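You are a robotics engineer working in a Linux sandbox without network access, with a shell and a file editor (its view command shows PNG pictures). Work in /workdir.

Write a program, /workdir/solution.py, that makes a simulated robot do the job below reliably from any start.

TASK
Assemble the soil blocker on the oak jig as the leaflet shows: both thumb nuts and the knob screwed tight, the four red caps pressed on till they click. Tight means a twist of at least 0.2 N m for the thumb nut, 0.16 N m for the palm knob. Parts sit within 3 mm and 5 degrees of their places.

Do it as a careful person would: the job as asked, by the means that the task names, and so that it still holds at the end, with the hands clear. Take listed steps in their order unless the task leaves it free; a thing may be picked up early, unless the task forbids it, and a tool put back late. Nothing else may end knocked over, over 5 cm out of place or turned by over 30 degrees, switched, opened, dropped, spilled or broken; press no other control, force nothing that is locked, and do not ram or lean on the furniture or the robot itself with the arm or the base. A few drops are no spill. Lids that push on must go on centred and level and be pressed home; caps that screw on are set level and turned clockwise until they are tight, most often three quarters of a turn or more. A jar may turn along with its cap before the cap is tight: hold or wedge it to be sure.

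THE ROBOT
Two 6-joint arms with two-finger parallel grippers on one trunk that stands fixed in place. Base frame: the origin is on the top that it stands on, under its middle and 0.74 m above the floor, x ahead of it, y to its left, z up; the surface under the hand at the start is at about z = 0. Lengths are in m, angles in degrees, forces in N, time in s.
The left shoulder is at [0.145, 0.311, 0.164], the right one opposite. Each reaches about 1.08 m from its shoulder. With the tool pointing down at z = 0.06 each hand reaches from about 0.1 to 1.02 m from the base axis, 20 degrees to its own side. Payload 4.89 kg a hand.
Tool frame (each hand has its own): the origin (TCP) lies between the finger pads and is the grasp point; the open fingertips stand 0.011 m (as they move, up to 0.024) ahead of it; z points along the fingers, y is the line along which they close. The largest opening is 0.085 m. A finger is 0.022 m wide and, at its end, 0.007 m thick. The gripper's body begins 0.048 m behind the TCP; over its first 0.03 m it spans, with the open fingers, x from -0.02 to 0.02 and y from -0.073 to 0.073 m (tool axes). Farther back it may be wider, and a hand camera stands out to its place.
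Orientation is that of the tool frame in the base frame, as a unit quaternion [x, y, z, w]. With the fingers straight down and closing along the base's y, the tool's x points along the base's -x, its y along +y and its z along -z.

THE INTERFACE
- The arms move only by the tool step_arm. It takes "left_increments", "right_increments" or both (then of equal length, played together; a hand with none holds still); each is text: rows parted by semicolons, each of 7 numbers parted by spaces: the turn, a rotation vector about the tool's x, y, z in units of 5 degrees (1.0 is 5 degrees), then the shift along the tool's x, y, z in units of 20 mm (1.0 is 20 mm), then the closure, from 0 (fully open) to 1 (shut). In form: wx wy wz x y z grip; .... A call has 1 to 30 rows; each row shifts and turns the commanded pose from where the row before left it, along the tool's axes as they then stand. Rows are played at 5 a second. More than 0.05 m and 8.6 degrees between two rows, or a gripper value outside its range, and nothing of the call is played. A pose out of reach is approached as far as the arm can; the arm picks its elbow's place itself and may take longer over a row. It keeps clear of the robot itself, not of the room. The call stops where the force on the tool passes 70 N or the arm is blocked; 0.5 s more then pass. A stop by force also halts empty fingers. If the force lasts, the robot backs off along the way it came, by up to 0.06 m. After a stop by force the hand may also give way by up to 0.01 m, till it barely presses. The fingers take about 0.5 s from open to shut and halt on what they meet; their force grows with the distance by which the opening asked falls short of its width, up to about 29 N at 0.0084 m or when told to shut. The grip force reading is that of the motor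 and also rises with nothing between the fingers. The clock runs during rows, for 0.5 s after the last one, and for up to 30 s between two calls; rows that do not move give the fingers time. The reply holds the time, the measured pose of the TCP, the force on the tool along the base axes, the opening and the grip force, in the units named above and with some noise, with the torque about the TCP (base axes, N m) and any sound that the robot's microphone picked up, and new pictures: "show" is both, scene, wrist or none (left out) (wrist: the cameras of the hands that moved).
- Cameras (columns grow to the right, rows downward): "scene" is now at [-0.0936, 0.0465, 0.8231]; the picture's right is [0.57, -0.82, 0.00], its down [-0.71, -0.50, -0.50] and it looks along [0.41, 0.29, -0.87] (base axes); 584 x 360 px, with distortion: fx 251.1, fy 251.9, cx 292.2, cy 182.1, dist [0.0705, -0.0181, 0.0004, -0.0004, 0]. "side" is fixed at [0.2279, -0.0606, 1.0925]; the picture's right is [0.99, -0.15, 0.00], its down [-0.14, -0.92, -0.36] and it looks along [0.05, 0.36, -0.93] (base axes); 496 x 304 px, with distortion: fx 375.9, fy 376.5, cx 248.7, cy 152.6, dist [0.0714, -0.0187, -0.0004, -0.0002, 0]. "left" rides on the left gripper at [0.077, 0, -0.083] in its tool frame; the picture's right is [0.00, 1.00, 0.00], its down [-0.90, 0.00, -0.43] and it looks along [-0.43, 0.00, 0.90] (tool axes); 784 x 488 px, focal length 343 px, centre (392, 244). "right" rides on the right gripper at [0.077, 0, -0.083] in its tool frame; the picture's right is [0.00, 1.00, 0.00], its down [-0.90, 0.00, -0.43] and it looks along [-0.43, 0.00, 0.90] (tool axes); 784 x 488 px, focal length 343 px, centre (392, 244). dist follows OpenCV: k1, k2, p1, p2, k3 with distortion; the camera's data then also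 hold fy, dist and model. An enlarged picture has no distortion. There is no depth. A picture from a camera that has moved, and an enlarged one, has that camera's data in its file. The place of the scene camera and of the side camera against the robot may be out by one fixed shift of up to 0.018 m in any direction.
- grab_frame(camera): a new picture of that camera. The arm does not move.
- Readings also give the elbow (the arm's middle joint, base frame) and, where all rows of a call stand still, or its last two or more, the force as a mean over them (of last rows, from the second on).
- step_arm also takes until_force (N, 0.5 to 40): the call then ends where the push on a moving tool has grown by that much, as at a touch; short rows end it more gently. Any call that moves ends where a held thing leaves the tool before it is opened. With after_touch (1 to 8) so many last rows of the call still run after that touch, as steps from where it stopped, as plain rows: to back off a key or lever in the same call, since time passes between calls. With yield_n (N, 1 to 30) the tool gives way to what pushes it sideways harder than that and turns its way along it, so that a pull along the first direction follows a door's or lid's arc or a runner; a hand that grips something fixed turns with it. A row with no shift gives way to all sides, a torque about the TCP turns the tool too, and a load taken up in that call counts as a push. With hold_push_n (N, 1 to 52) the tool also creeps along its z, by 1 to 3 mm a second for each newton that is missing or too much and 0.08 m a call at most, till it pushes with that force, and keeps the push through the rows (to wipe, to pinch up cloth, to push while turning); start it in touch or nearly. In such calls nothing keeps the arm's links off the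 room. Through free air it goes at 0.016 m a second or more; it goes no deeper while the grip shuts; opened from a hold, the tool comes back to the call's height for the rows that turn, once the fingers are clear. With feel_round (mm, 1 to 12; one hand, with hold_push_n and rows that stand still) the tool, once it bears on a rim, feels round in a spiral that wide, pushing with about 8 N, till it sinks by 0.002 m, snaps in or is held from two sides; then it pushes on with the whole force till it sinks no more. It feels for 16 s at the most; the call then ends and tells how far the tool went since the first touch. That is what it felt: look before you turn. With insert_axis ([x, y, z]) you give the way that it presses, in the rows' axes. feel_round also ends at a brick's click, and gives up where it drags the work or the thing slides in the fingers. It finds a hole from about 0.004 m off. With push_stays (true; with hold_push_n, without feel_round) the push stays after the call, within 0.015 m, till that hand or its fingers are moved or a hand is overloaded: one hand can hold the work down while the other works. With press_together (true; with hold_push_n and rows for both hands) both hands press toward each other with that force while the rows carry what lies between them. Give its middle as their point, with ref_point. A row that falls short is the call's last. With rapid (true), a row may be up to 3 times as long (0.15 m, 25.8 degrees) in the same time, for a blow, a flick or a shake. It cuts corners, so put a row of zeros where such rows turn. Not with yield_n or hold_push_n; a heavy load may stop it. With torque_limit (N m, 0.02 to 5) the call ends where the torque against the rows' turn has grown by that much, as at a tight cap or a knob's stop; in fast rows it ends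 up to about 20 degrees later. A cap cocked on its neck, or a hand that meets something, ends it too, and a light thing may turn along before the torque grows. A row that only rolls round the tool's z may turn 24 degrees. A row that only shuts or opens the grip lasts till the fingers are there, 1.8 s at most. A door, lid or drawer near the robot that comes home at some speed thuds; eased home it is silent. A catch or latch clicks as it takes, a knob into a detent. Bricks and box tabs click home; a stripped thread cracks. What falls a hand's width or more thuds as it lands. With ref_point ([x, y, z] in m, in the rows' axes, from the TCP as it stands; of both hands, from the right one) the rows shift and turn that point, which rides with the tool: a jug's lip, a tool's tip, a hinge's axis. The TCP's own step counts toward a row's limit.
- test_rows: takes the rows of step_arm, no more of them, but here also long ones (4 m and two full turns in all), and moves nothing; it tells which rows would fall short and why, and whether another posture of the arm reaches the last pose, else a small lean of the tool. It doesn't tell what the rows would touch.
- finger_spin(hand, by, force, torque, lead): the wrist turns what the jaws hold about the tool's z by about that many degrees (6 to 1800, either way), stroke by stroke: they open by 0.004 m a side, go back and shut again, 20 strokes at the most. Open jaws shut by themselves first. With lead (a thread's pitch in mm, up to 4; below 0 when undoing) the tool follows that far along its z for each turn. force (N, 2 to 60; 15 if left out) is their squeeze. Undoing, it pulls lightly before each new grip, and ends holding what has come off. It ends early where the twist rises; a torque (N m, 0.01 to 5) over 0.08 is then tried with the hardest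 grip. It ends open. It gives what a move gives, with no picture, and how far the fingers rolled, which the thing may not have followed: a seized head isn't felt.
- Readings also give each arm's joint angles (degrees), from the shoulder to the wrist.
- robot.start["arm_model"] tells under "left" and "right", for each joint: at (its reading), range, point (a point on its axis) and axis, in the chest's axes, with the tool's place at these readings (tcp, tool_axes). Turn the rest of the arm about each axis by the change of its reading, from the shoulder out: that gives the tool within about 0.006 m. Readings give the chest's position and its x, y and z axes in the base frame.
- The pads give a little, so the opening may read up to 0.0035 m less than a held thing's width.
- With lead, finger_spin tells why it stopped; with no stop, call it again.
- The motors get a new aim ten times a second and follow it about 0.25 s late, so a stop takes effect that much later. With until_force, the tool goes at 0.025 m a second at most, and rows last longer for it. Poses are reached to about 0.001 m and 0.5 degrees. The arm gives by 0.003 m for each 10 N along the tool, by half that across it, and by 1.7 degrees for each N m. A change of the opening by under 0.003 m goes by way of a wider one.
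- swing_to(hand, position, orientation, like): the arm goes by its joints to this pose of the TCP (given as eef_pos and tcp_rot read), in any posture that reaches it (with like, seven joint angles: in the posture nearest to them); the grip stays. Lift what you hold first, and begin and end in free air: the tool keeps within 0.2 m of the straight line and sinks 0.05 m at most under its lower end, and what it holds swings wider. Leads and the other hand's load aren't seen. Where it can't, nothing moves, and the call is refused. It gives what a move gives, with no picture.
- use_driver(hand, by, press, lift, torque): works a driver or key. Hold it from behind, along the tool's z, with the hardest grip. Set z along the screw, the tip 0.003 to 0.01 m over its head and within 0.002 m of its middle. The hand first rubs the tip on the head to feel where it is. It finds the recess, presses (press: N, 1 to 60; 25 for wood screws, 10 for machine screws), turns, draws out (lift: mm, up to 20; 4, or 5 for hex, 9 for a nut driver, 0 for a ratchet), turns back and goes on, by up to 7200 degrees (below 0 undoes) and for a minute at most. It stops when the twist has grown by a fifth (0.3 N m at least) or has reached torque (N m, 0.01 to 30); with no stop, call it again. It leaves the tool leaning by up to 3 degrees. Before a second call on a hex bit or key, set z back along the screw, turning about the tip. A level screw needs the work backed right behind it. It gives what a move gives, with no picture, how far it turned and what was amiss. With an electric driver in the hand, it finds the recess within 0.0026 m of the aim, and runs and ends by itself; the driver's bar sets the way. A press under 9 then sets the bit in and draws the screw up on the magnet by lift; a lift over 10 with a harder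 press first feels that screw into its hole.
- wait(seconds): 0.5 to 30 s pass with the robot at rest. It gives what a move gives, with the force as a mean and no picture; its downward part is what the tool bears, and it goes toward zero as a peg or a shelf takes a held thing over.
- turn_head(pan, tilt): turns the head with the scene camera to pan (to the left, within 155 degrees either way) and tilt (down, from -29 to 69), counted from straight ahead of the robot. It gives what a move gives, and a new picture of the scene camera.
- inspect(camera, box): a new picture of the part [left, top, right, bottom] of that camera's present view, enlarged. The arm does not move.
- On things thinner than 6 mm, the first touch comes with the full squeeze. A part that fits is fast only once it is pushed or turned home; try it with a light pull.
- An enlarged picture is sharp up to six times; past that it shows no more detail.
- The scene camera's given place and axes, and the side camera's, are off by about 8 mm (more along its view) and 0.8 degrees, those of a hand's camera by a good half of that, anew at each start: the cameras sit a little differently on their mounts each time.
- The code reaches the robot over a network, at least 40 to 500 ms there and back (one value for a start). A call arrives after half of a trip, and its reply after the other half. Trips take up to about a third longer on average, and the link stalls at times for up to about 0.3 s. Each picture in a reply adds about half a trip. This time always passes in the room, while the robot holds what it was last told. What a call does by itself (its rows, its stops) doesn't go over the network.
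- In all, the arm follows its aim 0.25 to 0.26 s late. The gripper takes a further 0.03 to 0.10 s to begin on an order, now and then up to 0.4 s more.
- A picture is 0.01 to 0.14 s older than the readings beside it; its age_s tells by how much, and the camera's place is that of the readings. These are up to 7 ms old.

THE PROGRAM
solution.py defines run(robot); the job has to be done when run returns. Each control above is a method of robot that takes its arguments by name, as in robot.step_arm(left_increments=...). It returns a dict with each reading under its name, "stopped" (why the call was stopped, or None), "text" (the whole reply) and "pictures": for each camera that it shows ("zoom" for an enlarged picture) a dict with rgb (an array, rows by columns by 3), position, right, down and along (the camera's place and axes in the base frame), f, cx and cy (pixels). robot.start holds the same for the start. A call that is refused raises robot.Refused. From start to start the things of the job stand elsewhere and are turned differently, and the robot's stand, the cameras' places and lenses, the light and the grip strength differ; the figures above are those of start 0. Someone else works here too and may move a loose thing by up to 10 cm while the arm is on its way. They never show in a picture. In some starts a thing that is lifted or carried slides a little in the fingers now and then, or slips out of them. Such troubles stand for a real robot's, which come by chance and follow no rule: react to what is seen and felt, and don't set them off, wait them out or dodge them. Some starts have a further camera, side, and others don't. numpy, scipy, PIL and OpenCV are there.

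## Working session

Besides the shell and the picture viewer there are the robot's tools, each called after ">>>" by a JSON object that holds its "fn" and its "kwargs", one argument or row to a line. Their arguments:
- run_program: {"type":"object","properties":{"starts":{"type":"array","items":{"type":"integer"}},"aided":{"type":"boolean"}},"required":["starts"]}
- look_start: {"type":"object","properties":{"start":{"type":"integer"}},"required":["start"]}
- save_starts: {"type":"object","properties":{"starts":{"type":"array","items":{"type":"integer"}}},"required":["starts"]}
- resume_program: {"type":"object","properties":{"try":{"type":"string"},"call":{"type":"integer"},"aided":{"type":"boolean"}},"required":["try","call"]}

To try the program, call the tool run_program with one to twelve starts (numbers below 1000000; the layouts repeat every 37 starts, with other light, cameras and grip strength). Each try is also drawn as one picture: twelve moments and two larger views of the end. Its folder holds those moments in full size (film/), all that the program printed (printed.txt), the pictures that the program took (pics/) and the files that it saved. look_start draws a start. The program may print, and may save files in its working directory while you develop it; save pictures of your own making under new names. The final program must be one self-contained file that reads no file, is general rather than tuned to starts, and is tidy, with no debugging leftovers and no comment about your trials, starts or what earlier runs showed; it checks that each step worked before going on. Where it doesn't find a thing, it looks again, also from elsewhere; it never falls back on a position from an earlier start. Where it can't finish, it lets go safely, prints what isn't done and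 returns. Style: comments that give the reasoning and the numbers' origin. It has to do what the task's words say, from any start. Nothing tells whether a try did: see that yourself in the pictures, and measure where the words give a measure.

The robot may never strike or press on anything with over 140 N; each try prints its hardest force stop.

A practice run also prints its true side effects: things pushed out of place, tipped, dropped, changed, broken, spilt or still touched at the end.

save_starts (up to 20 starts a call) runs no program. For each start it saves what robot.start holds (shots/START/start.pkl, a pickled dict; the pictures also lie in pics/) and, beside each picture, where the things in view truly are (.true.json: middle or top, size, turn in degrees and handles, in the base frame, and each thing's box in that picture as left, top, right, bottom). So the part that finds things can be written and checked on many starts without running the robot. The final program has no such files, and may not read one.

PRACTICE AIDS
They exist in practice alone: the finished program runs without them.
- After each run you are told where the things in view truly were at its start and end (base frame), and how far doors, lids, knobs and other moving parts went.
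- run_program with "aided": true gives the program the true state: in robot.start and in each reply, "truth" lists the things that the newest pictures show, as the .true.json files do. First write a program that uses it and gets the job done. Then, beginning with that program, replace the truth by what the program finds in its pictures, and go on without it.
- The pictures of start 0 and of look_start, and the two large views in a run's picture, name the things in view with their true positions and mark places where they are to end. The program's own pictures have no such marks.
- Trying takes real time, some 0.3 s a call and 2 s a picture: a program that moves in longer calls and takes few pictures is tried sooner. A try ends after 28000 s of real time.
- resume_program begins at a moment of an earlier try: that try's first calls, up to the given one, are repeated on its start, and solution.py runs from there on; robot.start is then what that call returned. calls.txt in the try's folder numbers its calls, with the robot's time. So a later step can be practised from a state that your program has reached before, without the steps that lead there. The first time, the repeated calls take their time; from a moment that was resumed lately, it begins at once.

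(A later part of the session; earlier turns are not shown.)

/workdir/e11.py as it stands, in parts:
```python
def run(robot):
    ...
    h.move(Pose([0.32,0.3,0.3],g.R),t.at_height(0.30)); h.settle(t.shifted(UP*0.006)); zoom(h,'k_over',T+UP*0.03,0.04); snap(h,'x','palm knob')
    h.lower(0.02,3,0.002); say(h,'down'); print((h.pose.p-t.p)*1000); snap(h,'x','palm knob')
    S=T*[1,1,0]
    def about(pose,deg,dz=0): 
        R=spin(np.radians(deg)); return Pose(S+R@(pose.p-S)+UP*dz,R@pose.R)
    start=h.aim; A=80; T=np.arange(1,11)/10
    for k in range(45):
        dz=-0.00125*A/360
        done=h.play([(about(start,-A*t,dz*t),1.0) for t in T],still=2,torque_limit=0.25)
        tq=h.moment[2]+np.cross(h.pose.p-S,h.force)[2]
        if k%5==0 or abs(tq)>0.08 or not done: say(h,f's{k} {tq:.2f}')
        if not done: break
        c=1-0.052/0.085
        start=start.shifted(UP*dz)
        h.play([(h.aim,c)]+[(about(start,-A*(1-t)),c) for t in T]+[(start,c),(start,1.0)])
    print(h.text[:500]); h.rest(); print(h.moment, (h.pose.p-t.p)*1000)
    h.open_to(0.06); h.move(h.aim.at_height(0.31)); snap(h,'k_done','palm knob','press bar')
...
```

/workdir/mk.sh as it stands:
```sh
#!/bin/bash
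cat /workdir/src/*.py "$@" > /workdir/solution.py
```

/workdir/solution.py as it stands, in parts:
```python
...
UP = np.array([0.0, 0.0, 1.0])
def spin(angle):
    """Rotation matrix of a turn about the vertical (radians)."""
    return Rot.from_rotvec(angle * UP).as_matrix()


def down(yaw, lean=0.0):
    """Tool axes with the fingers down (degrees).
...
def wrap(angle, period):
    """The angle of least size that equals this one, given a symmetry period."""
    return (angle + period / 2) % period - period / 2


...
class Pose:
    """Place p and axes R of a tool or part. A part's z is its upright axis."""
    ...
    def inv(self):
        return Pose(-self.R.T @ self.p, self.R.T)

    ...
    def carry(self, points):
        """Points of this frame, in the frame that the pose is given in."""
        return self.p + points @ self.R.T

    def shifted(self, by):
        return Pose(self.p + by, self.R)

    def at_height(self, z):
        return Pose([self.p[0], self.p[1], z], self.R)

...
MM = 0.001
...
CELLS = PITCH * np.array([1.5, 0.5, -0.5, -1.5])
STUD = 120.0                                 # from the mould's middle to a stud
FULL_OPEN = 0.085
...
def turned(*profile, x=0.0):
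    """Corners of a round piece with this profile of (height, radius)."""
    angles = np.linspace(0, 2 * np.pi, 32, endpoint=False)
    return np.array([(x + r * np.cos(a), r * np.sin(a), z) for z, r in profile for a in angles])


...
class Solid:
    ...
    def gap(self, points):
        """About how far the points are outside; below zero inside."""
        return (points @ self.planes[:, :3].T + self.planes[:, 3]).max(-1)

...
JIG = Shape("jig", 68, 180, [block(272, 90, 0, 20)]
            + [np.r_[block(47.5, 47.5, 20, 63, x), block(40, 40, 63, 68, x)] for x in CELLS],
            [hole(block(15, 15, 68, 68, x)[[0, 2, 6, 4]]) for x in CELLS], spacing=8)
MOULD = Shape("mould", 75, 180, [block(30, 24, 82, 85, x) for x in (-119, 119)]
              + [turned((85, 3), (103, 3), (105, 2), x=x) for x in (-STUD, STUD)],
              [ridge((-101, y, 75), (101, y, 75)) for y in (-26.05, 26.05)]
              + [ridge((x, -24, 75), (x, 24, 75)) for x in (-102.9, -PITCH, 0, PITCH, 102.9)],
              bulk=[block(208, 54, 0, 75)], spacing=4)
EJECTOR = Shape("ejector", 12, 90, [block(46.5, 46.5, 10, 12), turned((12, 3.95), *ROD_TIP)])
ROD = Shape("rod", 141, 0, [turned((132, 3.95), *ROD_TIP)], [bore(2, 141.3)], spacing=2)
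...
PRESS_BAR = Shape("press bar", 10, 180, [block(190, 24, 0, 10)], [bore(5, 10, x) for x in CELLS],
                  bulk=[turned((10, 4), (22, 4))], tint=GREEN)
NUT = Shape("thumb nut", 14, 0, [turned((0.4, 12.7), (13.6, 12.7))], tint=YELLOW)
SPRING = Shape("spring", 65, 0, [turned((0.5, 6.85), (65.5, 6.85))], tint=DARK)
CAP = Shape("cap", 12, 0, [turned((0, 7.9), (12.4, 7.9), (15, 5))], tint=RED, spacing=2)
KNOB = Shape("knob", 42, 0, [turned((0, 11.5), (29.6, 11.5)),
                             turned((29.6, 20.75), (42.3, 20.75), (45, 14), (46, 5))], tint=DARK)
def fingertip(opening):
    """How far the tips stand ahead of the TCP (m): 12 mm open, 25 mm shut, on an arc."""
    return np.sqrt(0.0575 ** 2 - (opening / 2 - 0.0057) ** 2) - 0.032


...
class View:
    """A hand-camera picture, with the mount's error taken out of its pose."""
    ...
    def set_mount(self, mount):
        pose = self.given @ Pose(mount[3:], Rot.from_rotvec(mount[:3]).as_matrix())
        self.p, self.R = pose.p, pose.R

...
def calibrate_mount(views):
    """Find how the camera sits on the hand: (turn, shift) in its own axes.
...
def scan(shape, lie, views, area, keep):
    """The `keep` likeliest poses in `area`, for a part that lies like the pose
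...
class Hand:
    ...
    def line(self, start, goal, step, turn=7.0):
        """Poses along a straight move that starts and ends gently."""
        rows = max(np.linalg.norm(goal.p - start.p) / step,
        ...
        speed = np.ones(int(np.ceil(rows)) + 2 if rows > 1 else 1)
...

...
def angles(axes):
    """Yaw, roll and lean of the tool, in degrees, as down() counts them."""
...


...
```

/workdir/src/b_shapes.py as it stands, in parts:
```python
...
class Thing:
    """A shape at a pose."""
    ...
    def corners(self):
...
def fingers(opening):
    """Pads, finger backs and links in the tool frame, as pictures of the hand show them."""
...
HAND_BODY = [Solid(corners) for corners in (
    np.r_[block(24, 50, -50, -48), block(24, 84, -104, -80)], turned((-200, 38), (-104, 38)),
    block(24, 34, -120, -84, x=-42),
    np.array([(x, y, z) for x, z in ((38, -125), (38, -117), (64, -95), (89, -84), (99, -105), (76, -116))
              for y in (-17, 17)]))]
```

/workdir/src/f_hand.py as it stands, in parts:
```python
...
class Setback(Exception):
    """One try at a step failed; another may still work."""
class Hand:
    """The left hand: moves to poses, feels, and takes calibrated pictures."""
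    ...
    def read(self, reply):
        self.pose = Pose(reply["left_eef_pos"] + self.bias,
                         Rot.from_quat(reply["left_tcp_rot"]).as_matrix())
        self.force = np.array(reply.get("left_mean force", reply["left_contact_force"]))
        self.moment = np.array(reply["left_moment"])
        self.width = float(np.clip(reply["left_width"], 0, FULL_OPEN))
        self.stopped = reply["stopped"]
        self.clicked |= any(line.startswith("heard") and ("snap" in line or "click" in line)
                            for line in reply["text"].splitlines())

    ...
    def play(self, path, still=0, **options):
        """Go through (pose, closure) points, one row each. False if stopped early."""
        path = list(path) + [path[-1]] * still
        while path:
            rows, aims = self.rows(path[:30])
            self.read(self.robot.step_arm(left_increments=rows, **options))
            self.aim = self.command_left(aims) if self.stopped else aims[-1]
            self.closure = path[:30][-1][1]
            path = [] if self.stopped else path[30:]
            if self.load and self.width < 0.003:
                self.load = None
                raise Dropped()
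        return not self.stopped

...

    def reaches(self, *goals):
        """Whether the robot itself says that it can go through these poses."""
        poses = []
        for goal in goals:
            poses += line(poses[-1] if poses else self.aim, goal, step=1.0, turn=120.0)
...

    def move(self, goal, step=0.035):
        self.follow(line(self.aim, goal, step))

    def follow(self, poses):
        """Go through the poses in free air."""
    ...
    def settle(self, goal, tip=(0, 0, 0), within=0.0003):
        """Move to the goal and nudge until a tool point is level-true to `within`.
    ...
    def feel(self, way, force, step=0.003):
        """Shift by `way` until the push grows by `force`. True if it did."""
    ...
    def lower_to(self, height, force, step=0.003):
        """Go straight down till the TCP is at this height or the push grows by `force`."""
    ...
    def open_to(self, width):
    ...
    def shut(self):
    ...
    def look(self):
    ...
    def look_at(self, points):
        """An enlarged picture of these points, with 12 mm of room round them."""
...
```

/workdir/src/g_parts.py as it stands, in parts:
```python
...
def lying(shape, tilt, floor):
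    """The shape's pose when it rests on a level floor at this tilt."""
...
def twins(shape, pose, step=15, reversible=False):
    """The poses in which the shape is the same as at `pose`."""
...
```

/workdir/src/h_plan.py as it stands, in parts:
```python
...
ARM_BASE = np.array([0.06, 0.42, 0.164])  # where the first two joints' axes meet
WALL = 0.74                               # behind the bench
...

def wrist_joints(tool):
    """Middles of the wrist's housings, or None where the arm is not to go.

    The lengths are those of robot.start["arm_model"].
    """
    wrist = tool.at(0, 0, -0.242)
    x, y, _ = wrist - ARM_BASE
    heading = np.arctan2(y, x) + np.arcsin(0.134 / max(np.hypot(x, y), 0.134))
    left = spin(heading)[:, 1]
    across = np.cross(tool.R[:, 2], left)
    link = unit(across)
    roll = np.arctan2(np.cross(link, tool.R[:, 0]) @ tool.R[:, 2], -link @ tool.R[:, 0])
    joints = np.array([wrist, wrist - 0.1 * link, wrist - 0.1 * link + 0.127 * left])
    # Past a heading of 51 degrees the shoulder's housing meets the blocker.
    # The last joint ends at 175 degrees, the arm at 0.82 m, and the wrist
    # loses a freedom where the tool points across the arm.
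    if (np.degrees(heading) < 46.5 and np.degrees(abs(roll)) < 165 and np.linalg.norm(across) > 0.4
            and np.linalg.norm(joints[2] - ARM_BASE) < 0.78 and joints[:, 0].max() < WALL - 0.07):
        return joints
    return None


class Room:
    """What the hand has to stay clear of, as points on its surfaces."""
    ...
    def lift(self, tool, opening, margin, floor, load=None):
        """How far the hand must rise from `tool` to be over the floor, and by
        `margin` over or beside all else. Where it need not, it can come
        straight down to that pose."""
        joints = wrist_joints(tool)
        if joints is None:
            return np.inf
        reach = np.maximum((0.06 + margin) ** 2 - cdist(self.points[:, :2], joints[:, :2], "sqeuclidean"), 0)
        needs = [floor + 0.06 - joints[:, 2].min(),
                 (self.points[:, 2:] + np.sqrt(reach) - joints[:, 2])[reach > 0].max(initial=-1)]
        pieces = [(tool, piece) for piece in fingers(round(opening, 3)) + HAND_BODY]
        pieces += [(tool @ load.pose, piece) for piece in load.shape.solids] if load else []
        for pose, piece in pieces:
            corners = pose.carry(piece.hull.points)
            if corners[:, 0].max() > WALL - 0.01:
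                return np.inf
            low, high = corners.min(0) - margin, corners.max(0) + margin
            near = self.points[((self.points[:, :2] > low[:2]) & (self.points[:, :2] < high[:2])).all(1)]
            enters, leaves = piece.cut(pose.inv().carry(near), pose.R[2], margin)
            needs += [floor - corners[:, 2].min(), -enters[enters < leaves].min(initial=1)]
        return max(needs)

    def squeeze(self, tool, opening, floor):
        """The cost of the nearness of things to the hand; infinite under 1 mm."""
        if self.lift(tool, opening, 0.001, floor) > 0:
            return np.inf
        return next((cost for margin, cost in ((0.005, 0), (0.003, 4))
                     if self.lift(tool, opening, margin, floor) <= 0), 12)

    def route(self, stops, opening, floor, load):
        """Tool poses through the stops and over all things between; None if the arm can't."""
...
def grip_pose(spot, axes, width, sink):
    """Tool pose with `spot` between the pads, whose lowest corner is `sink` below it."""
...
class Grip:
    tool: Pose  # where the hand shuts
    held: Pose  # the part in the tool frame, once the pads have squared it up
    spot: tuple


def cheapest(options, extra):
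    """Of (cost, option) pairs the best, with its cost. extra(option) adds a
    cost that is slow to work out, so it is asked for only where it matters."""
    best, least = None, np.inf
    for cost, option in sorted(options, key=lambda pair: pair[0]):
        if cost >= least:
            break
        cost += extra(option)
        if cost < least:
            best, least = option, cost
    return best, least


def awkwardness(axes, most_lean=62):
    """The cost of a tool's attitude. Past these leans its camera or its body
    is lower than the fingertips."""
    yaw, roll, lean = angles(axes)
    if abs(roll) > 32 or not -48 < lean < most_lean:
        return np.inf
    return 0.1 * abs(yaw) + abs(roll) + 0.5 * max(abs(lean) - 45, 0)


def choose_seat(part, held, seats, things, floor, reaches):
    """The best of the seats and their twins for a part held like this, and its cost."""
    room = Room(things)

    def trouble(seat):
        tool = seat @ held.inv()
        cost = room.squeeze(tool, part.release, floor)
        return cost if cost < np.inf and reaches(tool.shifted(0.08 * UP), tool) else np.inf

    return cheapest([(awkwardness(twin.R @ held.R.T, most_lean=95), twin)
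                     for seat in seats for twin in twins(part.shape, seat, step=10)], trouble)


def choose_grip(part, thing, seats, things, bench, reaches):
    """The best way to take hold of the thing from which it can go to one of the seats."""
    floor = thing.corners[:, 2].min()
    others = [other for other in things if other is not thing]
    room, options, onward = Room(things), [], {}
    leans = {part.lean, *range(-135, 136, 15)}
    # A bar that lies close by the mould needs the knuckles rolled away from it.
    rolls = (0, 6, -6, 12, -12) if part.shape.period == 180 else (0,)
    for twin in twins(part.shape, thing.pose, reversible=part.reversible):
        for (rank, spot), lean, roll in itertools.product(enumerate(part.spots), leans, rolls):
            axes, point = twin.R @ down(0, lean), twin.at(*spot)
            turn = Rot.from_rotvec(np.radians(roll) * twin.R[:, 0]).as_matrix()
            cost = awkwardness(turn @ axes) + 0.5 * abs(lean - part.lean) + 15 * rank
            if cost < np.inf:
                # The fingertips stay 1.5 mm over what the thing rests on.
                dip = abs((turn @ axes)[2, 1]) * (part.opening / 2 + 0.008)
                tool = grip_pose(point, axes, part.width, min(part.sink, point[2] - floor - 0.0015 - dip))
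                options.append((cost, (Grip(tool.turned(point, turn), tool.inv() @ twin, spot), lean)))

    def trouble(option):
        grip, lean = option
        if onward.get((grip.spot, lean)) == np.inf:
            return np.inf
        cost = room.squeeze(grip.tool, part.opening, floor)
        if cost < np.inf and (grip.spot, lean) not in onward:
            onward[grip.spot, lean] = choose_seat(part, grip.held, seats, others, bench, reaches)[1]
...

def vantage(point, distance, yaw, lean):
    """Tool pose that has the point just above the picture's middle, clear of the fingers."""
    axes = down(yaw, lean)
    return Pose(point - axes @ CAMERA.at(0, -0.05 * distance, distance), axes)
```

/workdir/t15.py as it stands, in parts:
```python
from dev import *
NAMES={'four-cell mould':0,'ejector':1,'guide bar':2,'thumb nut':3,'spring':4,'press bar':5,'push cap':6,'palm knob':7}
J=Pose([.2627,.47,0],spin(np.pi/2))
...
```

```bash
cd /workdir; python3 - <<'E'
s=open('src/h_plan.py').read()
a=s.index('def cheapest'); b=s.index('def awkwardness')
s=s[:a]+'''def cheapest(options, extra, possible):
    """Of (cost, option) pairs the best possible one, with its cost. The added
    cost extra(option) is slow to work out, so it is asked only where it matters."""
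    best, least = None, np.inf
    for cost, option in sorted(options, key=lambda pair: pair[0]):
        if cost >= least:
            break
        cost += extra(option)
        if cost < least and possible(option):
            best, least = option, cost
    return best, least


'''+s[b:]
a=s.index('    def trouble(seat):'); b=s.index('def choose_grip')
s=s[:a]+'''    options = [(awkwardness(twin.R @ held.R.T, most_lean=95), twin)
               for seat in seats for twin in twins(part.shape, seat, step=10)]
    return cheapest(options, lambda seat: room.squeeze(seat @ held.inv(), part.release, floor),
                    lambda seat: reaches(seat @ held.inv()))


'''+s[b:]
s=s.replace("    room = Room(things)\n\n    options","    room = Room(things)\n    options")
a=s.index('                options.append((cost, (Grip('); b=s.index('def vantage')
s=s[:a]+'''                options.append((cost, Grip(tool.turned(point, turn), tool.inv() @ twin, spot, lean)))

    def trouble(grip):
        kind = grip.spot, grip.lean
        if kind in onward and onward[kind][0] is None:
            return np.inf
        cost = room.squeeze(grip.tool, part.opening, floor)
        if cost < np.inf and kind not in onward:
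            onward[kind] = choose_seat(part, grip.held, seats, others, bench, reaches)
        if cost == np.inf or onward[kind][0] is None:
            return np.inf
        seat, later = onward[kind]
        return cost + later + 0.04 * abs(angles(seat.R @ grip.held.R.T) - angles(grip.tool.R))[0]

    return cheapest(options, trouble, lambda grip: reaches(grip.tool))[0]


'''+s[b:]
s=s.replace('''    spot: tuple
''','''    spot: tuple
    lean: float
''')
open('src/h_plan.py','w').write(s)
s=open('src/f_hand.py').read()
a=s.index('    def reaches'); b=s.index('    def move')
s=s[:a]+'''    def reaches(self, goal):
        """Whether the robot itself says that it can come down to this pose."""
        above = goal.shifted(0.06 * UP)
        poses = line(self.aim, above, step=1.0, turn=120.0)[1:-1] + [above, goal]
        rows, _ = self.rows([(pose, self.closure) for pose in poses])
        return "every row is in reach" in self.robot.test_rows(left_increments=rows)["text"]

'''+s[b:]
open('src/f_hand.py','w').write(s)
E
cat > src/i_job.py <<'E'
# --------------------------------------------------------------------- job
BENCH = [(0.03, 0.72), (-0.15, 0.72)]  # the part of it that is searched: x, y
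# TCP place, yaw and lean. They cover the bench, from angles that differ enough
# to calibrate the camera's mount, with the fingertips over the ejectors' rods.
SURVEY = [((0.56, 0.50, 0.24), 0, 25), ((0.38, 0.47, 0.22), 0, 15), ((0.40, 0.44, 0.24), 80, 0),
          ((0.40, 0.42, 0.24), 165, -10), ((0.46, 0.27, 0.26), 90, 15), ((0.52, 0.24, 0.26), 0, 25),
          ((0.28, 0.15, 0.20), 0, 10), ((0.30, 0.17, 0.22), -90, 10), ((0.40, 0.36, 0.24), -90, 5)]
# Yaw and lean for looks at one place from several sides, best first.
SIDES = [(0, 25), (-80, 0), (80, 0), (0, 0), (-80, 45), (60, 45), (0, 50), (-40, 25), (40, 25)]
MIDWAY = Pose([0.42, 0.28, 0.3], down(0))  # where the wrist is free to turn either way
HEADROOM = 0.055  # kept over the bench on the way; the parts' stands and pegs are lower
SEEN = 0.55       # a true fit has a quality of 0.7 and more, a chance one about 0.4
NUDGES = [(0, 0), (0, 0), (1, 0), (-1, 0), (0, 1), (0, -1), (1.5, 1.5), (-1.5, -1.5), (1.5, -1.5), (-1.5, 1.5)]


class Job:
    def __init__(self, robot):
        self.robot, self.hand = robot, Hand(robot)
        self.bench, self.jig = 0.0, None
        self.loose = {part: [] for part in PARTS}
        self.fitted = {part: [] for part in PARTS}
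        self.done = {part: 0 for part in PARTS}
        self.spare = None      # a free place on the bench
        self.last_seen = None  # where a part was when it went missing

    def things(self, but=None):
        known = itertools.chain([self.jig], *self.fitted.values(), *self.loose.values())
        return [thing for thing in known if thing and thing is not but]

    # ---- going about

    def travel(self, goal):
        hand, room = self.hand, Room(self.things())
        for stops in ([hand.aim, goal], [hand.aim, MIDWAY, goal]):
            poses = room.route(stops, hand.width, self.bench + HEADROOM, hand.load)
            if poses:
                return hand.follow(poses)
        raise Setback("there is no clear way for the arm")

    def stand_to_look(self, pose):
        """Go to the pose, or as far over it as things require. False if the arm can't."""
        rise = Room(self.things()).lift(pose, self.hand.width, 0.015, self.bench + HEADROOM)
        if rise > 0.15 or not self.hand.reaches(pose.shifted(max(rise, 0) * UP)):
            return False
        self.travel(pose.shifted(max(rise, 0) * UP))
        return True

    def looks_at(self, point, distance, count, take):
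        """Pictures of a place from `count` sides, each made by take()."""
        views = []
        for side in SIDES:
            if len(views) < count and self.stand_to_look(vantage(point, distance, *side)):
                views.append(take())
        return views

    # ---- finding things

    def survey(self):
        """Calibrate the camera, and find the bench's height, the jig and the parts."""
        hand, views, offsets = self.hand, [], []
        # The right arm cannot reach the jig; it moves 0.29 m out of the left one's way.
        self.robot.step_arm(right_increments=";".join(["0 0 0 0.5 -2 0 0"] * 7))
        for place, yaw, lean in SURVEY:
            hand.move(Pose(place, down(yaw, lean)))
            views.append(hand.look())
            offsets.append(views[-1].tool.p - hand.pose.p)
        hand.mount, specks = calibrate_mount(views)
        hand.bias = np.mean(offsets, axis=0)
        hand.aim, hand.pose = hand.aim.shifted(hand.bias), hand.pose.shifted(hand.bias)
        for view in views:
            view.set_mount(hand.mount)
        # The bench is the level that most specks lie on.
        heights = specks[:, 2]
        level = max(heights, key=lambda z: (abs(heights - z) < 0.001).sum())
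        self.bench = np.median(heights[abs(heights - level) < 0.002])
        for more in ([], *SIDES[1:3]):
            if more and self.stand_to_look(vantage(np.array([0.3, 0.4, 0]), 0.4, *more)):
                views.append(hand.look())
            found = self.spot(JIG, [lying(JIG, 0, self.bench)], views, BENCH, 1, level=True)
            if found:
                break
        else:
            raise Setback("the jig was not found")
        self.jig = found[0]
        self.jig.pose = Pose([*self.jig.pose.p[:2], self.bench],
                             spin(np.pi / 2 + wrap(self.jig.pose.yaw - np.pi / 2, np.pi)))
        self.take_stock(views, BENCH)

    def spot(self, shape, lies, views, area, count, level):
        """Up to `count` things of this shape in the views, where no known thing is."""
        slack = (4, 4, 3, 0, 0, 4) if level else (4, 4, 5, 5, 5, 5)
        known, found = self.things(), []

        def free(thing):
            skin = thing.pose.carry(shape.skin)
            return all((other.gap(skin) < 0.001).mean() < 0.3 for other in known + found)

        guesses = [pose for lie in lies for _, pose in scan(shape, lie, views, area, count + 9)
                   if free(Thing(shape, pose))]
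        fits = [fit(shape, pose, views, slack, among=known) for pose in guesses]
        for pose, _ in sorted((f for f in fits if f[1] > SEEN), key=lambda f: -f[1]):
            if len(found) < count and free(Thing(shape, pose)):
                found.append(Thing(shape, pose))
        return found

    def missing(self, part):
        return part.count - len(self.fitted[part]) - len(self.loose[part])

    def take_stock(self, views, area):
        """Forget the parts that have gone, and look for the missing ones on their stands."""
        for things in self.loose.values():
            things[:] = [thing for thing in things if not fit(
                thing.shape, thing.pose, views, (2, 2, 2, 1, 1, 2), among=self.things(but=thing))[1] < SEEN]
        for part in PARTS:
            if self.missing(part):
                lie = lying(part.shape, 0, self.bench + part.rest)
                self.loose[part] += self.spot(part.shape, [lie], views, area, self.missing(part), level=True)

    def examine(self, thing):
        """Fix all six freedoms of the thing's pose from close by. False if it is not there."""
        views = self.looks_at(thing.middle, 0.16 + thing.shape.size / 3, 3,
                              lambda: self.hand.look_at(thing.corners))
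        thing.pose, quality = fit(thing.shape, thing.pose, views, (5, 5, 5, 8, 8, 8),
                                  among=self.things(but=thing)) if views else (thing.pose, 0)
        return quality > SEEN

    def search(self, part):
        """Look for a missing part: round where it was last, then over the whole bench."""
        hand, shape, views = self.hand, part.shape, []
        for wide in (False, True):
            if wide:
                area = BENCH
                views += [hand.look() for place, yaw, lean in SURVEY
                          if self.stand_to_look(Pose(place, down(yaw, lean)))]
            elif self.last_seen is None:
                continue
            else:
                area = [(max(low, at - 0.17), min(high, at + 0.17))
                        for at, (low, high) in zip(self.last_seen, BENCH)]
                views += self.looks_at(np.r_[np.mean(area, axis=1), self.bench], 0.33, 4, hand.look)
            before = list(self.loose[part])
            self.take_stock(views, area)
            # It may have come to rest on the bench, a stand or the jig's base.
            lies = [lying(shape, tilt, self.bench + floor)
                    for tilt in (0, *part.lies) for floor in (0, 0.007, 0.014, 0.02)]
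            found = [thing for thing in self.loose[part] if thing not in before]
            for thing in found or self.spot(shape, lies, views, area, 3, level=False):
                self.loose[part] = [thing] + [other for other in self.loose[part] if other is not thing]
                if self.examine(thing):
                    return
                self.loose[part].remove(thing)

    # ---- taking hold

    def take(self, part, seat):
        """Pick up a loose part so that it can go to the seat. One that lies
        the wrong way up for that is first turned over on the bench."""
        for _ in range(5):
            if not self.loose[part] or self.last_seen is not None:
                self.search(part)
                self.last_seen = None
            if not self.loose[part]:
                raise Setback("it was not found")
            thing = self.loose[part][0]
            for seats in ([seat], self.spare_seats(part, thing.pose.tilt - 20)):
                grip = choose_grip(part, thing, seats, self.things(), self.bench, self.hand.reaches)
                if grip:
                    break
            else:
                self.loose[part].append(self.loose[part].pop(0))
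                raise Setback("it lies where the hand cannot take it")
            if self.close_in(part, thing, grip):
                self.pick(part, thing, grip)
                if seats == [seat]:
                    return grip
                self.set_down(part, seats)
        raise Setback("it could not be brought into the hand")

    def close_in(self, part, thing, grip):
        """Hover over the grip and look again. False if the grip has to be planned anew."""
        hand = self.hand
        hand.open_to(part.opening)
        self.travel(grip.tool.shifted(max(0.035, 0.35 * part.shape.size) * UP))
        pose, quality = fit(part.shape, thing.pose, [hand.look_at(thing.corners)],
                            (4, 4, 0.5, 0.3, 0.3, 4), among=self.things(but=thing))
        if not quality > SEEN:
            self.lose(part, thing)
            return False
        change = pose @ thing.pose.inv()
        moved = np.linalg.norm(change.carry(thing.corners) - thing.corners, axis=1).max()
        thing.pose, grip.tool = pose, change @ grip.tool
        return moved < 0.002

    def lose(self, part, thing):
        self.loose[part].remove(thing)
        self.last_seen = thing.middle

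    def pick(self, part, thing, grip):
        hand = self.hand
        hand.settle(grip.tool.shifted((part.sink + 0.014) * UP))
        hand.lower_to(grip.tool.p[2], force=5)
        if hand.pose.p[2] < grip.tool.p[2] + 0.002:
            hand.settle(grip.tool.at_height(hand.pose.p[2]), within=0.0004)
            hand.shut()
        # The pads give, so the opening reads up to 3.5 mm under the part's width.
        if not -0.0035 < hand.width - part.width < 0.002:
            hand.open_to(part.opening)
            hand.move(hand.aim.shifted(0.04 * UP), step=0.015)
            self.lose(part, thing)
            raise Setback("the fingers did not get round it")
        self.loose[part].remove(thing)
        # The pads centre the part; along them it stays where it was.
        miss = hand.pose.R.T @ (grip.tool.at(*grip.held.at(*grip.spot)) - hand.pose.at(*grip.held.at(*grip.spot)))
        hand.load = Thing(part.shape, grip.held.shifted(miss * [1, 0, 1]))
        if part.shape is MOULD and self.spare is None:
            self.spare = thing.pose.p
        hand.move(hand.aim.shifted(0.03 * UP), step=0.012)

    def check_load(self, grip):
        """See how the part sits in the fingers now. Returns how far it had shifted."""
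        hand, load = self.hand, self.hand.load
        before = load.corners
        view = hand.look_at(hand.pose.carry(before))

        def refit(slide, swing):
            # Between flat pads it can only slide along them and swing about their normal.
            pivot = load.pose.at(*grip.spot)
            held = load.pose.turned(pivot, Rot.from_euler("y", swing, degrees=True).as_matrix())
            pose = (view.tool @ held).shifted(-slide * UP)
            return fit(load.shape, pose, [view], (2, 0.3, 2, 0.5, 3, 2), frame=Pose(pose.at(*grip.spot), pose.R))

        pose, quality = refit(0, 0)
        if not quality > 0.75:
            tries = [refit(slide, swing) for slide in (0, 0.005, 0.01)
                     for swing in (0, 4, -4, 9, -9, 16, -16, 25, -25)]
            pose, quality = max([(pose, quality + 0.1)] + tries, key=lambda f: np.nan_to_num(f[1]))
        if not quality > SEEN:
            raise Setback("it is not where it was in the fingers")
        load.pose = view.tool.inv() @ pose
        return np.linalg.norm(load.corners - before, axis=1).max()

    # ---- putting down

    def spare_seats(self, part, below=np.inf):
        """The ways to lay a part on the free place, at a tilt under `below`."""
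        upright = () if part.shape in (EJECTOR, SPRING) else (0,)  # these would topple
        lies = [lying(part.shape, tilt, self.bench) for tilt in (*upright, *part.lies) if tilt < below]
        return [] if self.spare is None else [
            Pose(self.spare * [1, 1, 0], spin(yaw)) @ lie.shifted(-lie.at(*part.shape.middle) * [1, 1, 0])
            for lie in lies for yaw in np.radians(np.arange(0, 360, 30))]

    def set_down(self, part, seats):
        """Put the held part on the bench by touch and let go of it there."""
        hand = self.hand
        held = hand.load.pose
        seat, _ = choose_seat(part, held, seats, self.things(), self.bench, hand.reaches)
        if seat:
            tool = seat @ held.inv()
        else:  # as it hangs
            tool = hand.aim if self.spare is None else hand.aim.shifted(self.spare - hand.aim.p)
            tool = tool.at_height(0).shifted(UP * (self.bench - tool.at_height(0).carry(hand.load.corners)[:, 2].min()))
        self.travel(tool.shifted(HEADROOM * UP))
        hand.lower_to(tool.p[2] - 0.005, force=3)
        self.last_seen = hand.pose.at(*hand.load.middle)
        self.leave(part)

    def leave(self, part):
        hand = self.hand
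        hand.open_to(part.release)
        hand.move(hand.aim.shifted(0.03 * UP), step=0.012)

    def insert(self, part, grip, seat):
        """Carry the held part to its seat and lower it till it rests there."""
        hand = self.hand
        resting = seat.p[2] + part.thread
        gates = [self.bench + gate + 0.004 for gate in part.gates]
        self.check_load(grip)
        twin = None
        for nudge in NUDGES:
            while twin is None:
                twin, _ = choose_seat(part, hand.load.pose, [seat], self.things(), self.bench, hand.reaches)
                if twin is None:
                    raise Setback("it has turned in the fingers")
                self.travel(twin.at_height(gates[0] + 0.014) @ hand.load.pose.inv())
                if self.check_load(grip) > 0.003:
                    twin = None
            held = hand.load.pose
            aim = twin.shifted(np.r_[nudge, 0] * MM)
            for gate, below in zip(gates, gates[1:] + [resting - 0.006]):
                hand.settle(aim.at_height(gate) @ held.inv(), tip=held.p)
                touched = hand.lower_to((aim.at_height(below) @ held.inv()).p[2], force=4)
                if touched:
                    break
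            if touched and hand.pose.at(*held.p)[2] < resting + 0.002:
                return Thing(part.shape, (hand.pose @ held).at_height(resting))
            hand.move(hand.aim.shifted((gates[0] + 0.006 - hand.pose.at(*held.p)[2]) * UP), step=0.01)
            if self.check_load(grip) > 0.003:
                twin = None
        raise Setback("it does not go onto its seat")

    # ---- the assembly

    def measure(self, shape, pose, slack, but=None):
        """The pose of something on the jig, seen from above it; None if it is not there."""
        thing = Thing(shape, pose)
        over = vantage(self.jig.pose.at(0, 0, 0.12), 0.26, *SIDES[0])
        for stand in [over] + [vantage(thing.middle, 0.2 + shape.size / 3, *side) for side in SIDES[:3]]:
            if np.linalg.norm(stand.p - self.hand.aim.p) < 0.001 or self.stand_to_look(stand):
                among = [] if shape is ROD else self.things(but)
                found, quality = fit(shape, pose, [self.hand.look_at(thing.corners)], slack, among=among)
                if quality > SEEN:
                    return found
        return None

    def remeasure(self, thing):
        """Follow a fitted part's play on the jig. False if it cannot be seen there."""
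        level = Pose(thing.pose.p, spin(thing.pose.yaw))
        pose = self.measure(thing.shape, level, (2, 2, 0.3, 0, 0, 2), but=thing)
        thing.pose = pose.at_height(level.p[2]) if pose else level
        return pose is not None

    def rod(self, k):
        """Where the tip of the k-th rod is; the rods have 1 to 2 mm of play."""
        ejector = self.fitted[PARTS[1]][k]
        pose = self.measure(ROD, ejector.pose, (2, 2, 0.3, 0, 0, 0))
        if pose:
            ejector.pose = Pose([*pose.p[:2], ejector.pose.p[2]], ejector.pose.R)
        return ejector.pose.p

    def seat(self, part, k):
        """Where the k-th part of this kind belongs, measured on what it goes onto."""
        shape, height = part.shape, self.bench + part.seat
        if shape is MOULD:
            return self.jig.pose.at_height(height)
        if shape in (SPRING, CAP):
            return Pose(self.rod(k)).at_height(height)
        if shape is PRESS_BAR:
            tips = np.array([self.rod(i) for i in range(4)])
            along = CELLS @ tips
            return Pose(tips.mean(0), spin(np.arctan2(along[1], along[0]))).at_height(height)
        base = self.fitted[PARTS[5 if shape is KNOB else 0]][0]
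        self.remeasure(base)
        frame = Pose(base.pose.p, spin(self.jig.pose.yaw + wrap(base.pose.yaw - self.jig.pose.yaw, np.pi)))
        along = {EJECTOR: CELLS, NUT: (STUD, -STUD)}.get(shape, (0,))[k] * MM
        return Pose(frame.at(along, 0, 0), frame.R).at_height(height)

    def fit_part(self, part, k):
        """Bring the k-th part of this kind onto its seat and let go of it."""
        hand = self.hand
        seat = self.seat(part, k)
        grip = self.take(part, seat)
        hand.clicked = False
        thing = self.insert(part, grip, seat)
        if part.shape is CAP and not hand.clicked:
            hand.feel(-0.008 * UP, force=12, step=0.001)  # the fingers hold it up to 17 N
        self.fitted[part].append(thing)
        self.leave(part)

    def press_home(self, cap):
        """Press on a cap with the shut fingertips till it clicks or is all the way down."""
        hand = self.hand
        hand.shut()
        top = cap.pose.at(0, 0, 0.015)
        tool = Pose(top + fingertip(0) * UP, down(0))
        tool = next((t for t in (grip_pose(top, down(yaw, lean), 0, 0) for lean in (0, 15, 30) for yaw in (-90, 0))
                     if wrist_joints(t) is not None), tool)
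        self.travel(tool.shifted(0.02 * UP))
        hand.lower_to(tool.p[2] - 0.008, force=25, step=0.002)
        home = hand.clicked or hand.pose.p[2] < tool.p[2] + 0.0015
        hand.move(hand.aim.shifted(0.03 * UP), step=0.012)
        if not home:
            raise Setback("it does not click")

    def strokes(self, part, thing):
        """The first and last yaw of the widest turning stroke that the rods leave room for."""
        room = Room(self.things(but=thing))
        point = thing.pose.at_height(self.bench + part.seat).at(*part.spots[0])

        def tool(yaw):
            return grip_pose(point, down(yaw, part.lean), part.width, part.sink)

        for margin in (0.004, 0.002, 0.001):
            free = {yaw for yaw in range(-120, 61, 2) if room.lift(tool(yaw), part.release, margin, 0) <= 0}
            # A little over whole twelfths of a turn, so the pads meet the nut's flats each time.
            for width in (122, 92, 62, 32):
                firsts = [yaw for yaw in sorted(free) if free >= set(range(yaw - width, yaw, 2))]
                for first in sorted(firsts, key=lambda yaw: abs(yaw - np.mean(firsts)))[::4]:
                    if self.hand.reaches(tool(first)) and self.hand.reaches(tool(first - width)):
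                        return first, first - width
        raise Setback("there is no room to turn it")

    def tighten(self, part, thing):
        """Screw the part down stroke by stroke, till the wrist feels that it is tight."""
        hand = self.hand
        first, last = self.strokes(part, thing)
        centre, seat = thing.pose.p.copy(), self.bench + part.seat
        ajar = 1 - part.release / FULL_OPEN

        def tool(yaw):
            point = centre + part.spots[0] - part.pitch * (first - yaw) / 360 * UP
            return grip_pose(point, down(yaw, part.lean), part.width, part.sink)

        def arc(start, end, step):
            return [tool(yaw) for yaw in np.linspace(start, end, int(np.ceil(abs(end - start) / step)) + 1)[1:]]

        hand.open_to(part.release)
        self.travel(tool(first).shifted(0.03 * UP))
        hand.settle(tool(first).shifted((part.sink + 0.012) * UP))
        hand.lower_to(tool(first).p[2], force=5)
        hand.settle(tool(first))
        drift = hand.aim.p - tool(first).p
        careful, peaks, tight = False, [], False
        for _ in range(int((part.thread / part.pitch + 4) * 360 / (first - last))):
            hand.shut()
            if abs(hand.width - part.width) > 0.004:
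                break
            # Once the twist rises it is read every 4 degrees, as the pads may slip past a peak.
            turning = [(pose, 1.0) for pose in arc(first, last, 4 if careful else 7)]
            twists = []
            for piece in [[row] for row in turning] if careful else [turning]:
                free = hand.play(piece, still=2, torque_limit=1.4 * part.tight)
                twists.append(hand.moment[2] + np.cross(hand.pose.p - centre, hand.force)[2])
                if not free or twists[-1] > 1.55 * part.tight:
                    break
            peaks.append(max(twists))
            # Half as much again as is asked, or well over it three times running.
            tight = careful and (peaks[-1] > 1.55 * part.tight or min(peaks[-3:]) > 1.2 * part.tight)
            if tight:
                break
            careful = careful or not free or peaks[-1] > 0.5 * part.tight
            yaw = angles(hand.aim.R)[0]
            # The stud's sideways push shows where the true axis is: the arm gives 0.15 mm a newton.
            centre += hand.force * [1, 1, 0] * 0.00005
            centre[2] = max(seat, centre[2] - part.pitch * (first - yaw) / 360)
            hand.play([(hand.aim, ajar)] + [(pose, ajar) for pose in arc(yaw, first, 8)])
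        self.leave(part)
        thing.pose = Pose(centre, thing.pose.R)
        if not tight:
            raise Setback("it does not get tight")

    def step(self, part, k):
        """One part, from its stand to fast on the blocker."""
        hand, fitted = self.hand, self.fitted[part]
        if len(fitted) == k:
            self.fit_part(part, k)
        thing = fitted[k]
        if part.shape is EJECTOR:
            there = self.measure(ROD, thing.pose, (2, 2, 0.3, 0, 0, 0))
        else:
            there = self.remeasure(thing)
        if not there:
            self.last_seen = fitted.pop().middle
            raise Setback("it is not on its seat")
        if part.thread:
            self.tighten(part, thing)
        if part.shape is CAP and not hand.clicked:
            self.press_home(thing)

    def assemble(self):
        self.survey()
        for part in PARTS:
            for k in range(part.count):
                for tries_left in reversed(range(6)):
                    try:
                        self.step(part, k)
                        break
                    except Dropped:
                        self.last_seen = self.hand.pose.p
                        print(f"{part.shape.name} {k + 1}: it slipped from the fingers")
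                    except Setback as setback:
                        print(f"{part.shape.name} {k + 1}: {setback}")
                        if self.hand.load:
                            self.set_down(part, self.spare_seats(part))
                    if not tries_left:
                        return
                self.done[part] += 1


def run(robot):
    job = Job(robot)
    job.assemble()
    hand = job.hand
    hand.move(hand.aim.at_height(max(hand.aim.p[2], 0.34)))
    for part in PARTS:
        if job.done[part] < part.count:
            print(f"not done: {part.count - job.done[part]} x {part.shape.name}")
E
cat > trace.py <<'E'


# ======== development tracing (never part of the final program)
import pickle, time, sys
np.set_printoptions(suppress=True, precision=1, linewidth=200)
_LOG = open('log.txt', 'w'); _S = {'t': 0, 'n': 0, 'views': [], 'truth': [], 'calls': 0}
def _log(*a):
    print(f"[{_S['t']:6.0f} c{_S['calls']}]", *a, file=_LOG, flush=True)
def _fmt(p): return f'{p.p*1000} y{np.degrees(p.yaw):.1f} t{p.tilt:.1f}'
_TN = {'mould': 'four-cell mould', 'cap': 'push cap', 'knob': 'palm knob', 'rod': 'ejector'}
def _true(shape, pose):
    c = pose.at(*shape.middle); T = [t for t in _S['truth'] if t['name'] == _TN.get(shape.name, shape.name)]
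    if not T: return ''
    t = min(T, key=lambda t: np.linalg.norm(np.array(t['centre']) - c))
    return f"true {np.array(t['centre'])*1000} foot {t['foot_top_z'][0]*1000:.0f} y{t['yaw']} t{t['tilt']}"
class _Robot:
    def __init__(s, r): s._r = r; s.start = r.start; s.Refused = r.Refused
    def __getattr__(s, name):
        f = getattr(s._r, name)
        def call(**k):
            _S['calls'] += 1
            r = f(**k); _S['t'] = r.get('time', _S['t'])
            if r.get('truth'): _S['truth'] = r['truth']
            extra = [l for l in r['text'].split('\n') if not l.startswith(('time', 'left', 'right', 'chest', 'head'))]
            if name == 'step_arm' and extra: _log('   step:', np.array(r['left_eef_pos'])*1000, r['left_contact_force'], r['left_width'], ' '.join(extra)[:100])
            if name == 'test_rows' and 'every row is in reach' not in r['text']: _log('   test:', r['text'][:150].replace('\n', ' '))
            return r
        return call
_view_init = View.__init__
def _vi(s, picture, opening, mount):
    _view_init(s, picture, opening, mount); s.n = _S['n']; _S['n'] += 1
    d = {k: v for k, v in picture.items() if k != 'rgb'}; d['png'] = cv2.imencode('.png', s.rgb)[1]; d['opening'] = opening; d['mount'] = mount; d['t'] = _S['t']
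    pickle.dump(d, _VF); _VF.flush()
_VF = open('views.pkl', 'wb'); _FF = open('fits.pkl', 'wb')
View.__init__ = _vi
_fit = fit
def fit(shape, pose, views, slack, reach=0.004, frame=None, among=()):
    p, q = _fit(shape, pose, views, slack, reach, frame, among)
    who = sys._getframe(1).f_code.co_name
    pickle.dump(dict(who=who, shape=shape.name, start=(pose.p, pose.R), end=(p.p, p.R), q=q, views=[v.n for v in views], slack=slack, frame=frame and (frame.p, frame.R), among=[(t.shape.name, t.pose.p, t.pose.R) for t in among], true=_true(shape, p)), _FF); _FF.flush()
    if who not in ('<listcomp>', 'spot', 'take_stock') and not (who == 'refit' and (sys._getframe(1).f_locals['slide'] or sys._getframe(1).f_locals['swing'])):
        _log(f'  fit {who} {shape.name} v{views[-1].n} q{q:.2f} {_fmt(p)} d{(p.at(*shape.middle)-pose.at(*shape.middle))*1000}', _true(shape, p))
    return p, q
def _wrap(cls, name, after=None):
    f = getattr(cls, name)
    def g(s, *a, **k):
        tag = ' '.join(x.shape.name if hasattr(x, 'shape') and hasattr(x.shape, 'name') else str(x) for x in a if isinstance(x, (Part, int)))
        _log(name, tag); t = time.process_time()
        try: r = f(s, *a, **k)
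        except Exception as e:
            _log(' !', name, repr(e)); raise
        if after: _log('  ->', after(s, r, *a))
        return r
    setattr(cls, name, g)
def _stock(s, r, *a): return f'bench {s.bench*1000:.1f} jig {_fmt(s.jig.pose)} ' + ' '.join(f'{p.shape.name}:{len(s.loose[p])}' for p in PARTS)
_wrap(Job, 'step'); _wrap(Job, 'take_stock', _stock); _wrap(Job, 'search', lambda s, r, p: [_fmt(t.pose) for t in s.loose[p]]); _wrap(Job, 'set_down'); _wrap(Job, 'press_home')
_wrap(Job, 'pick', lambda s, r, p, t, g: f'tool {angles(g.tool.R)} lean {g.lean} w {s.hand.width}')
_wrap(Job, 'insert', lambda s, r, p, g, seat: f'tool {angles(s.hand.pose.R)} off {((s.hand.pose @ s.hand.load.pose).p - seat.p - p.thread*UP)*1000} click {s.hand.clicked}')
_wrap(Job, 'strokes', lambda s, r, *a: r); _wrap(Job, 'tighten', lambda s, r, p, t: _fmt(t.pose) + ' ' + _true(p.shape, t.pose))
_play = Hand.play
def _pl(s, path, still=0, **o):
    r = _play(s, path, still, **o)
    if 'torque_limit' in o:
        L = sys._getframe(1).f_locals; tw = s.moment[2] + np.cross(s.pose.p - L['centre'], s.force)[2]
        if tw > 0.09 or len(L['peaks']) % 10 == 0: _log(f"   stroke {len(L['peaks'])} twist {tw:.2f} f {s.force} w {s.width} c {L['centre']*1000}", _true(L['part'].shape, L['thing'].pose))
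    return r
Hand.play = _pl
_run = run
def run(robot):
    _run(_Robot(robot)); _log('end', 'cpu', time.process_time())
E
./mk.sh trace.py; python3 -c "exec(open('solution.py').read())"; rm -f log.txt views.pkl fits.pkl
```

```text
(no output)
```

>>> {"fn": "run_program", "kwargs": {
  "starts": [0],
  "aided": true
}}

```text
start 0: the program ran to its end; ended at 183 s after 107 calls; force stops 0; side effects: none; picture: runs/030_start0/film.png
truly, at the start (base frame, m): four-cell mould middle [0.494, 0.533, 0.053], turned -89.0 degrees; guide bar middle [0.354, 0.464, 0.019], turned -85.0 degrees; press bar middle [0.414, 0.468, 0.025], turned -85.0 degrees; ejector middle [0.529, 0.319, 0.077], turned -100.0 degrees; spring middle [0.328, 0.198, 0.041], turned 81.0 degrees; ejector middle [0.608, 0.305, 0.077], turned -100.0 degrees; spring middle [0.318, 0.135, 0.041], turned 81.0 degrees; ejector middle [0.515, 0.24, 0.077], turned -100.0 degrees; spring middle [0.384, 0.189, 0.041], turned 81.0 degrees; ejector middle [0.594, 0.226, 0.077], turned -100.0 degrees; spring middle [0.374, 0.126, 0.041], turned 81.0 degrees; push cap middle [0.215, 0.216, 0.016], turned 81.0 degrees; push cap middle [0.205, 0.152, 0.016], turned 81.0 degrees; push cap middle [0.271, 0.207, 0.016], turned 81.0 degrees; push cap middle [0.261, 0.143, 0.016], turned 81.0 degrees; thumb nut middle [0.159, 0.224, 0.015], turned 81.0 degrees
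truly, at the end (base frame, m): four-cell mould middle [0.263, 0.47, 0.073], turned -90.0 degrees; guide bar middle [0.354, 0.464, 0.019], turned -85.0 degrees; press bar middle [0.414, 0.468, 0.025], turned -85.0 degrees; ejector middle [0.529, 0.319, 0.077], turned -100.0 degrees; spring middle [0.328, 0.198, 0.041], turned 81.0 degrees; ejector middle [0.608, 0.305, 0.077], turned -100.0 degrees; spring middle [0.318, 0.135, 0.041], turned 81.0 degrees; ejector middle [0.264, 0.547, 0.129], turned -90.0 degrees; spring middle [0.384, 0.189, 0.041], turned 81.0 degrees; ejector middle [0.594, 0.226, 0.077], turned -100.0 degrees; spring middle [0.374, 0.126, 0.041], turned 81.0 degrees; push cap middle [0.215, 0.216, 0.016], turned 81.0 degrees; push cap middle [0.205, 0.152, 0.016], turned 81.0 degrees; push cap middle [0.271, 0.207, 0.016], turned 81.0 degrees; push cap middle [0.261, 0.143, 0.016], turned 81.0 degrees; thumb nut middle [0.159, 0.224, 0.015], turned 81.0 degrees
ejector 1: there is no clear way for the arm
ejector 1: there is no clear way for the arm
ejector 1: there is no clear way for the arm
ejector 1: there is no clear way for the arm
ejector 1: there is no clear way for the arm
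ejector 1: there is no clear way for the arm
not done: 4 x ejector
not done: 1 x guide bar
not done: 2 x thumb nut
not done: 4 x spring
not done: 1 x press bar
not done: 4 x cap
not done: 1 x knob
```

```bash
cd /workdir; cut -c1-220 runs/030_start0/log.txt | head -50; tail -3 runs/030_start0/calls.txt | cut -c1-200
```

```text
[    36 c19] take_stock 
[    36 c19]   -> bench 1.1 jig [262.6 469.7   1.1] y90.0 t0.0 mould:1 ejector:4 guide bar:1 thumb nut:2 spring:4 press bar:1 cap:4 knob:1
[    36 c19] step mould 0
[    72 c25]   fit close_in mould v9 q0.88 [493.6 531.7   0.7] y91.3 t0.1 d[-0.2 -1.2 -0. ] true [494. 533.  53.] foot 0 y-89.0 t0
[    72 c25] pick mould
[   102 c50]   -> tool [-88.7  -0.    9.9] lean 10 w 0.0541
[   102 c50] insert mould
[   102 c51]   fit refit mould v10 q1.00 [493.3 530.8  30.4] y-88.6 t0.6 d[0.  0.1 0.1] true [493. 532.  82.] foot 30 y-89.0 t0
[   108 c54]   fit refit mould v11 q1.00 [261.4 469.2  84.5] y-89.9 t0.0 d[ 0.1  0.1 -0. ] true [261. 470. 136.] foot 83 y-90.0 t1
[   116 c58]    step: [263.6 468.9  95.4] [0.2, -0.6, -2.1] 0.0541 stopped in row 19 (left hand): the force on the tool changed by as much as was asked; the commanded 
[   116 c58]   -> tool [-89.9   0.   10.4] off [ 1.1 -0.4 -0.1] click False
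[   126 c63]   fit measure mould v12 q0.81 [263.4 469.6  20.9] y-90.1 t0.0 d[-0.3  0.4 -0.1] true [263. 470.  73.] foot 20 y-90.0 t0
[   126 c63] step ejector 0
[   126 c64]   fit measure mould v13 q0.83 [263.3 469.8  21. ] y-90.1 t0.0 d[-0.   0.1 -0.1] true [263. 470.  73.] foot 20 y-90.0 t0
[   134 c69]   fit close_in ejector v14 q0.92 [515.2 239.6   6.7] y80.2 t0.1 d[-0.1  0.3  0.2] true [515. 240.  77.] foot 6 y-100.0 t0
[   134 c69] pick ejector
[   152 c82]   -> tool [-9.8  0.  24.9] lean 25 w 0.0079
[   152 c82] insert ejector
[   152 c83]   fit refit ejector v15 q0.84 [515.3 238.6  35.4] y-9.7 t0.2 d[ 0.1 -0.  -0.6] true [515. 239. 107.] foot 36 y-100.0 t0
[   158 c86]   fit refit ejector v16 q0.87 [262.4 547.4 103.9] y-0.5 t0.6 d[ 0.3 -0.  -0.4] true [263. 548. 176.] foot 104 y-91.0 t0
[   173 c98]    step: [264.6 547.9 195.2] [0.4, 0.6, 1.3] 0.0079 stopped in row 13 (left hand): the force on the tool changed by as much as was asked; the commanded 
[   173 c98]   -> tool [-0.3 -0.4 24.1] off [ 0.7  0.1 -1.1] click False
[   176 c101]  ! step Setback('there is no clear way for the arm')
[   176 c101] step ejector 0
[   176 c102]  ! step Setback('there is no clear way for the arm')
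[   176 c102] step ejector 0
[   176 c103]  ! step Setback('there is no clear way for the arm')
[   176 c103] step ejector 0
[   176 c104]  ! step Setback('there is no clear way for the arm')
[   176 c104] step ejector 0
[   176 c105]  ! step Setback('there is no clear way for the arm')
[   176 c105] step ejector 0
[   176 c106]  ! step Setback('there is no clear way for the arm')
[   183 c107] end cpu 69.402527803
105 179.7 s test_rows
106 180.6 s test_rows
107 183.2 s step_arm
```

```bash
cd /workdir; python3 - <<'E'
s=open('src/h_plan.py').read()
s=s.replace('''def wrist_joints(tool):
    """Middles of the wrist's housings, or None where the arm is not to go.

''','''def wrist_joints(tool, spare=0.0):
    """Middles of the wrist's housings, or None where the arm is within `spare`
    degrees of a place where it is not to go.

''')
s=s.replace('''    if (np.degrees(heading) < 46.5 and np.degrees(abs(roll)) < 165 and np.linalg.norm(across) > 0.4
            and np.linalg.norm(joints[2] - ARM_BASE) < 0.78 and joints[:, 0].max() < WALL - 0.07):
        return joints
    return None
''','''    arc = np.radians(spare) * 0.4
    allowed = (np.degrees(heading) < 48.5 - spare and np.degrees(abs(roll)) < 170 - spare
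               and np.linalg.norm(across) > np.sin(np.radians(20 + spare))
               and np.linalg.norm(joints[2] - ARM_BASE) < 0.8 - arc and joints[:, 0].max() < WALL - 0.065 - arc)
    return joints if allowed else None
''')
s=s.replace('''        if self.lift(tool, opening, 0.001, floor) > 0:
''','''        if wrist_joints(tool, spare=2) is None or self.lift(tool, opening, 0.001, floor) > 0:
''')
s=s.replace('''        pieces = [(tool, piece) for piece in fingers(round(opening, 3)) + HAND_BODY]''','''        pieces = [(tool, piece) for piece in fingers(round(opening, 3)) + HAND_BODY]''')
s=s.replace('''            if corners[:, 0].max() > WALL - 0.01:
                return np.inf
''','')
open('src/h_plan.py','w').write(s)
s=open('src/i_job.py').read()
s=s.replace('''        if rise > 0.15 or not''','''        if rise > 0.15 or wrist_joints(pose, spare=2) is None or not''')
s=s.replace("if room.lift(tool(yaw), part.release, margin, 0) <= 0}","if wrist_joints(tool(yaw), spare=2) is not None\n                    and room.lift(tool(yaw), part.release, margin, 0) <= 0}")
s=s.replace("hand.settle(grip.tool.shifted((part.sink + 0.014) * UP))","hand.settle(grip.tool.shifted((part.sink + 0.014) * UP), within=0.001)").replace("within=0.0004","within=0.0005")
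open('src/i_job.py','w').write(s)
s=open('trace.py').read()
s=s.replace("""    if 'torque_limit' in o:""","""    if sys._getframe(1).f_code.co_name == 'settle':
        L = sys._getframe(1).f_locals; _S.setdefault('settle', []).append(f"{L['miss'][0]*1000:.1f},{L['miss'][1]*1000:.1f},{np.degrees(L['twist'][2]):.2f}")
    elif _S.get('settle'): _log('   settle', ' '.join(_S.pop('settle')))
    if 'torque_limit' in o:""")
open('trace.py','w').write(s)
E
./mk.sh trace.py
```

```text
(no output)
```

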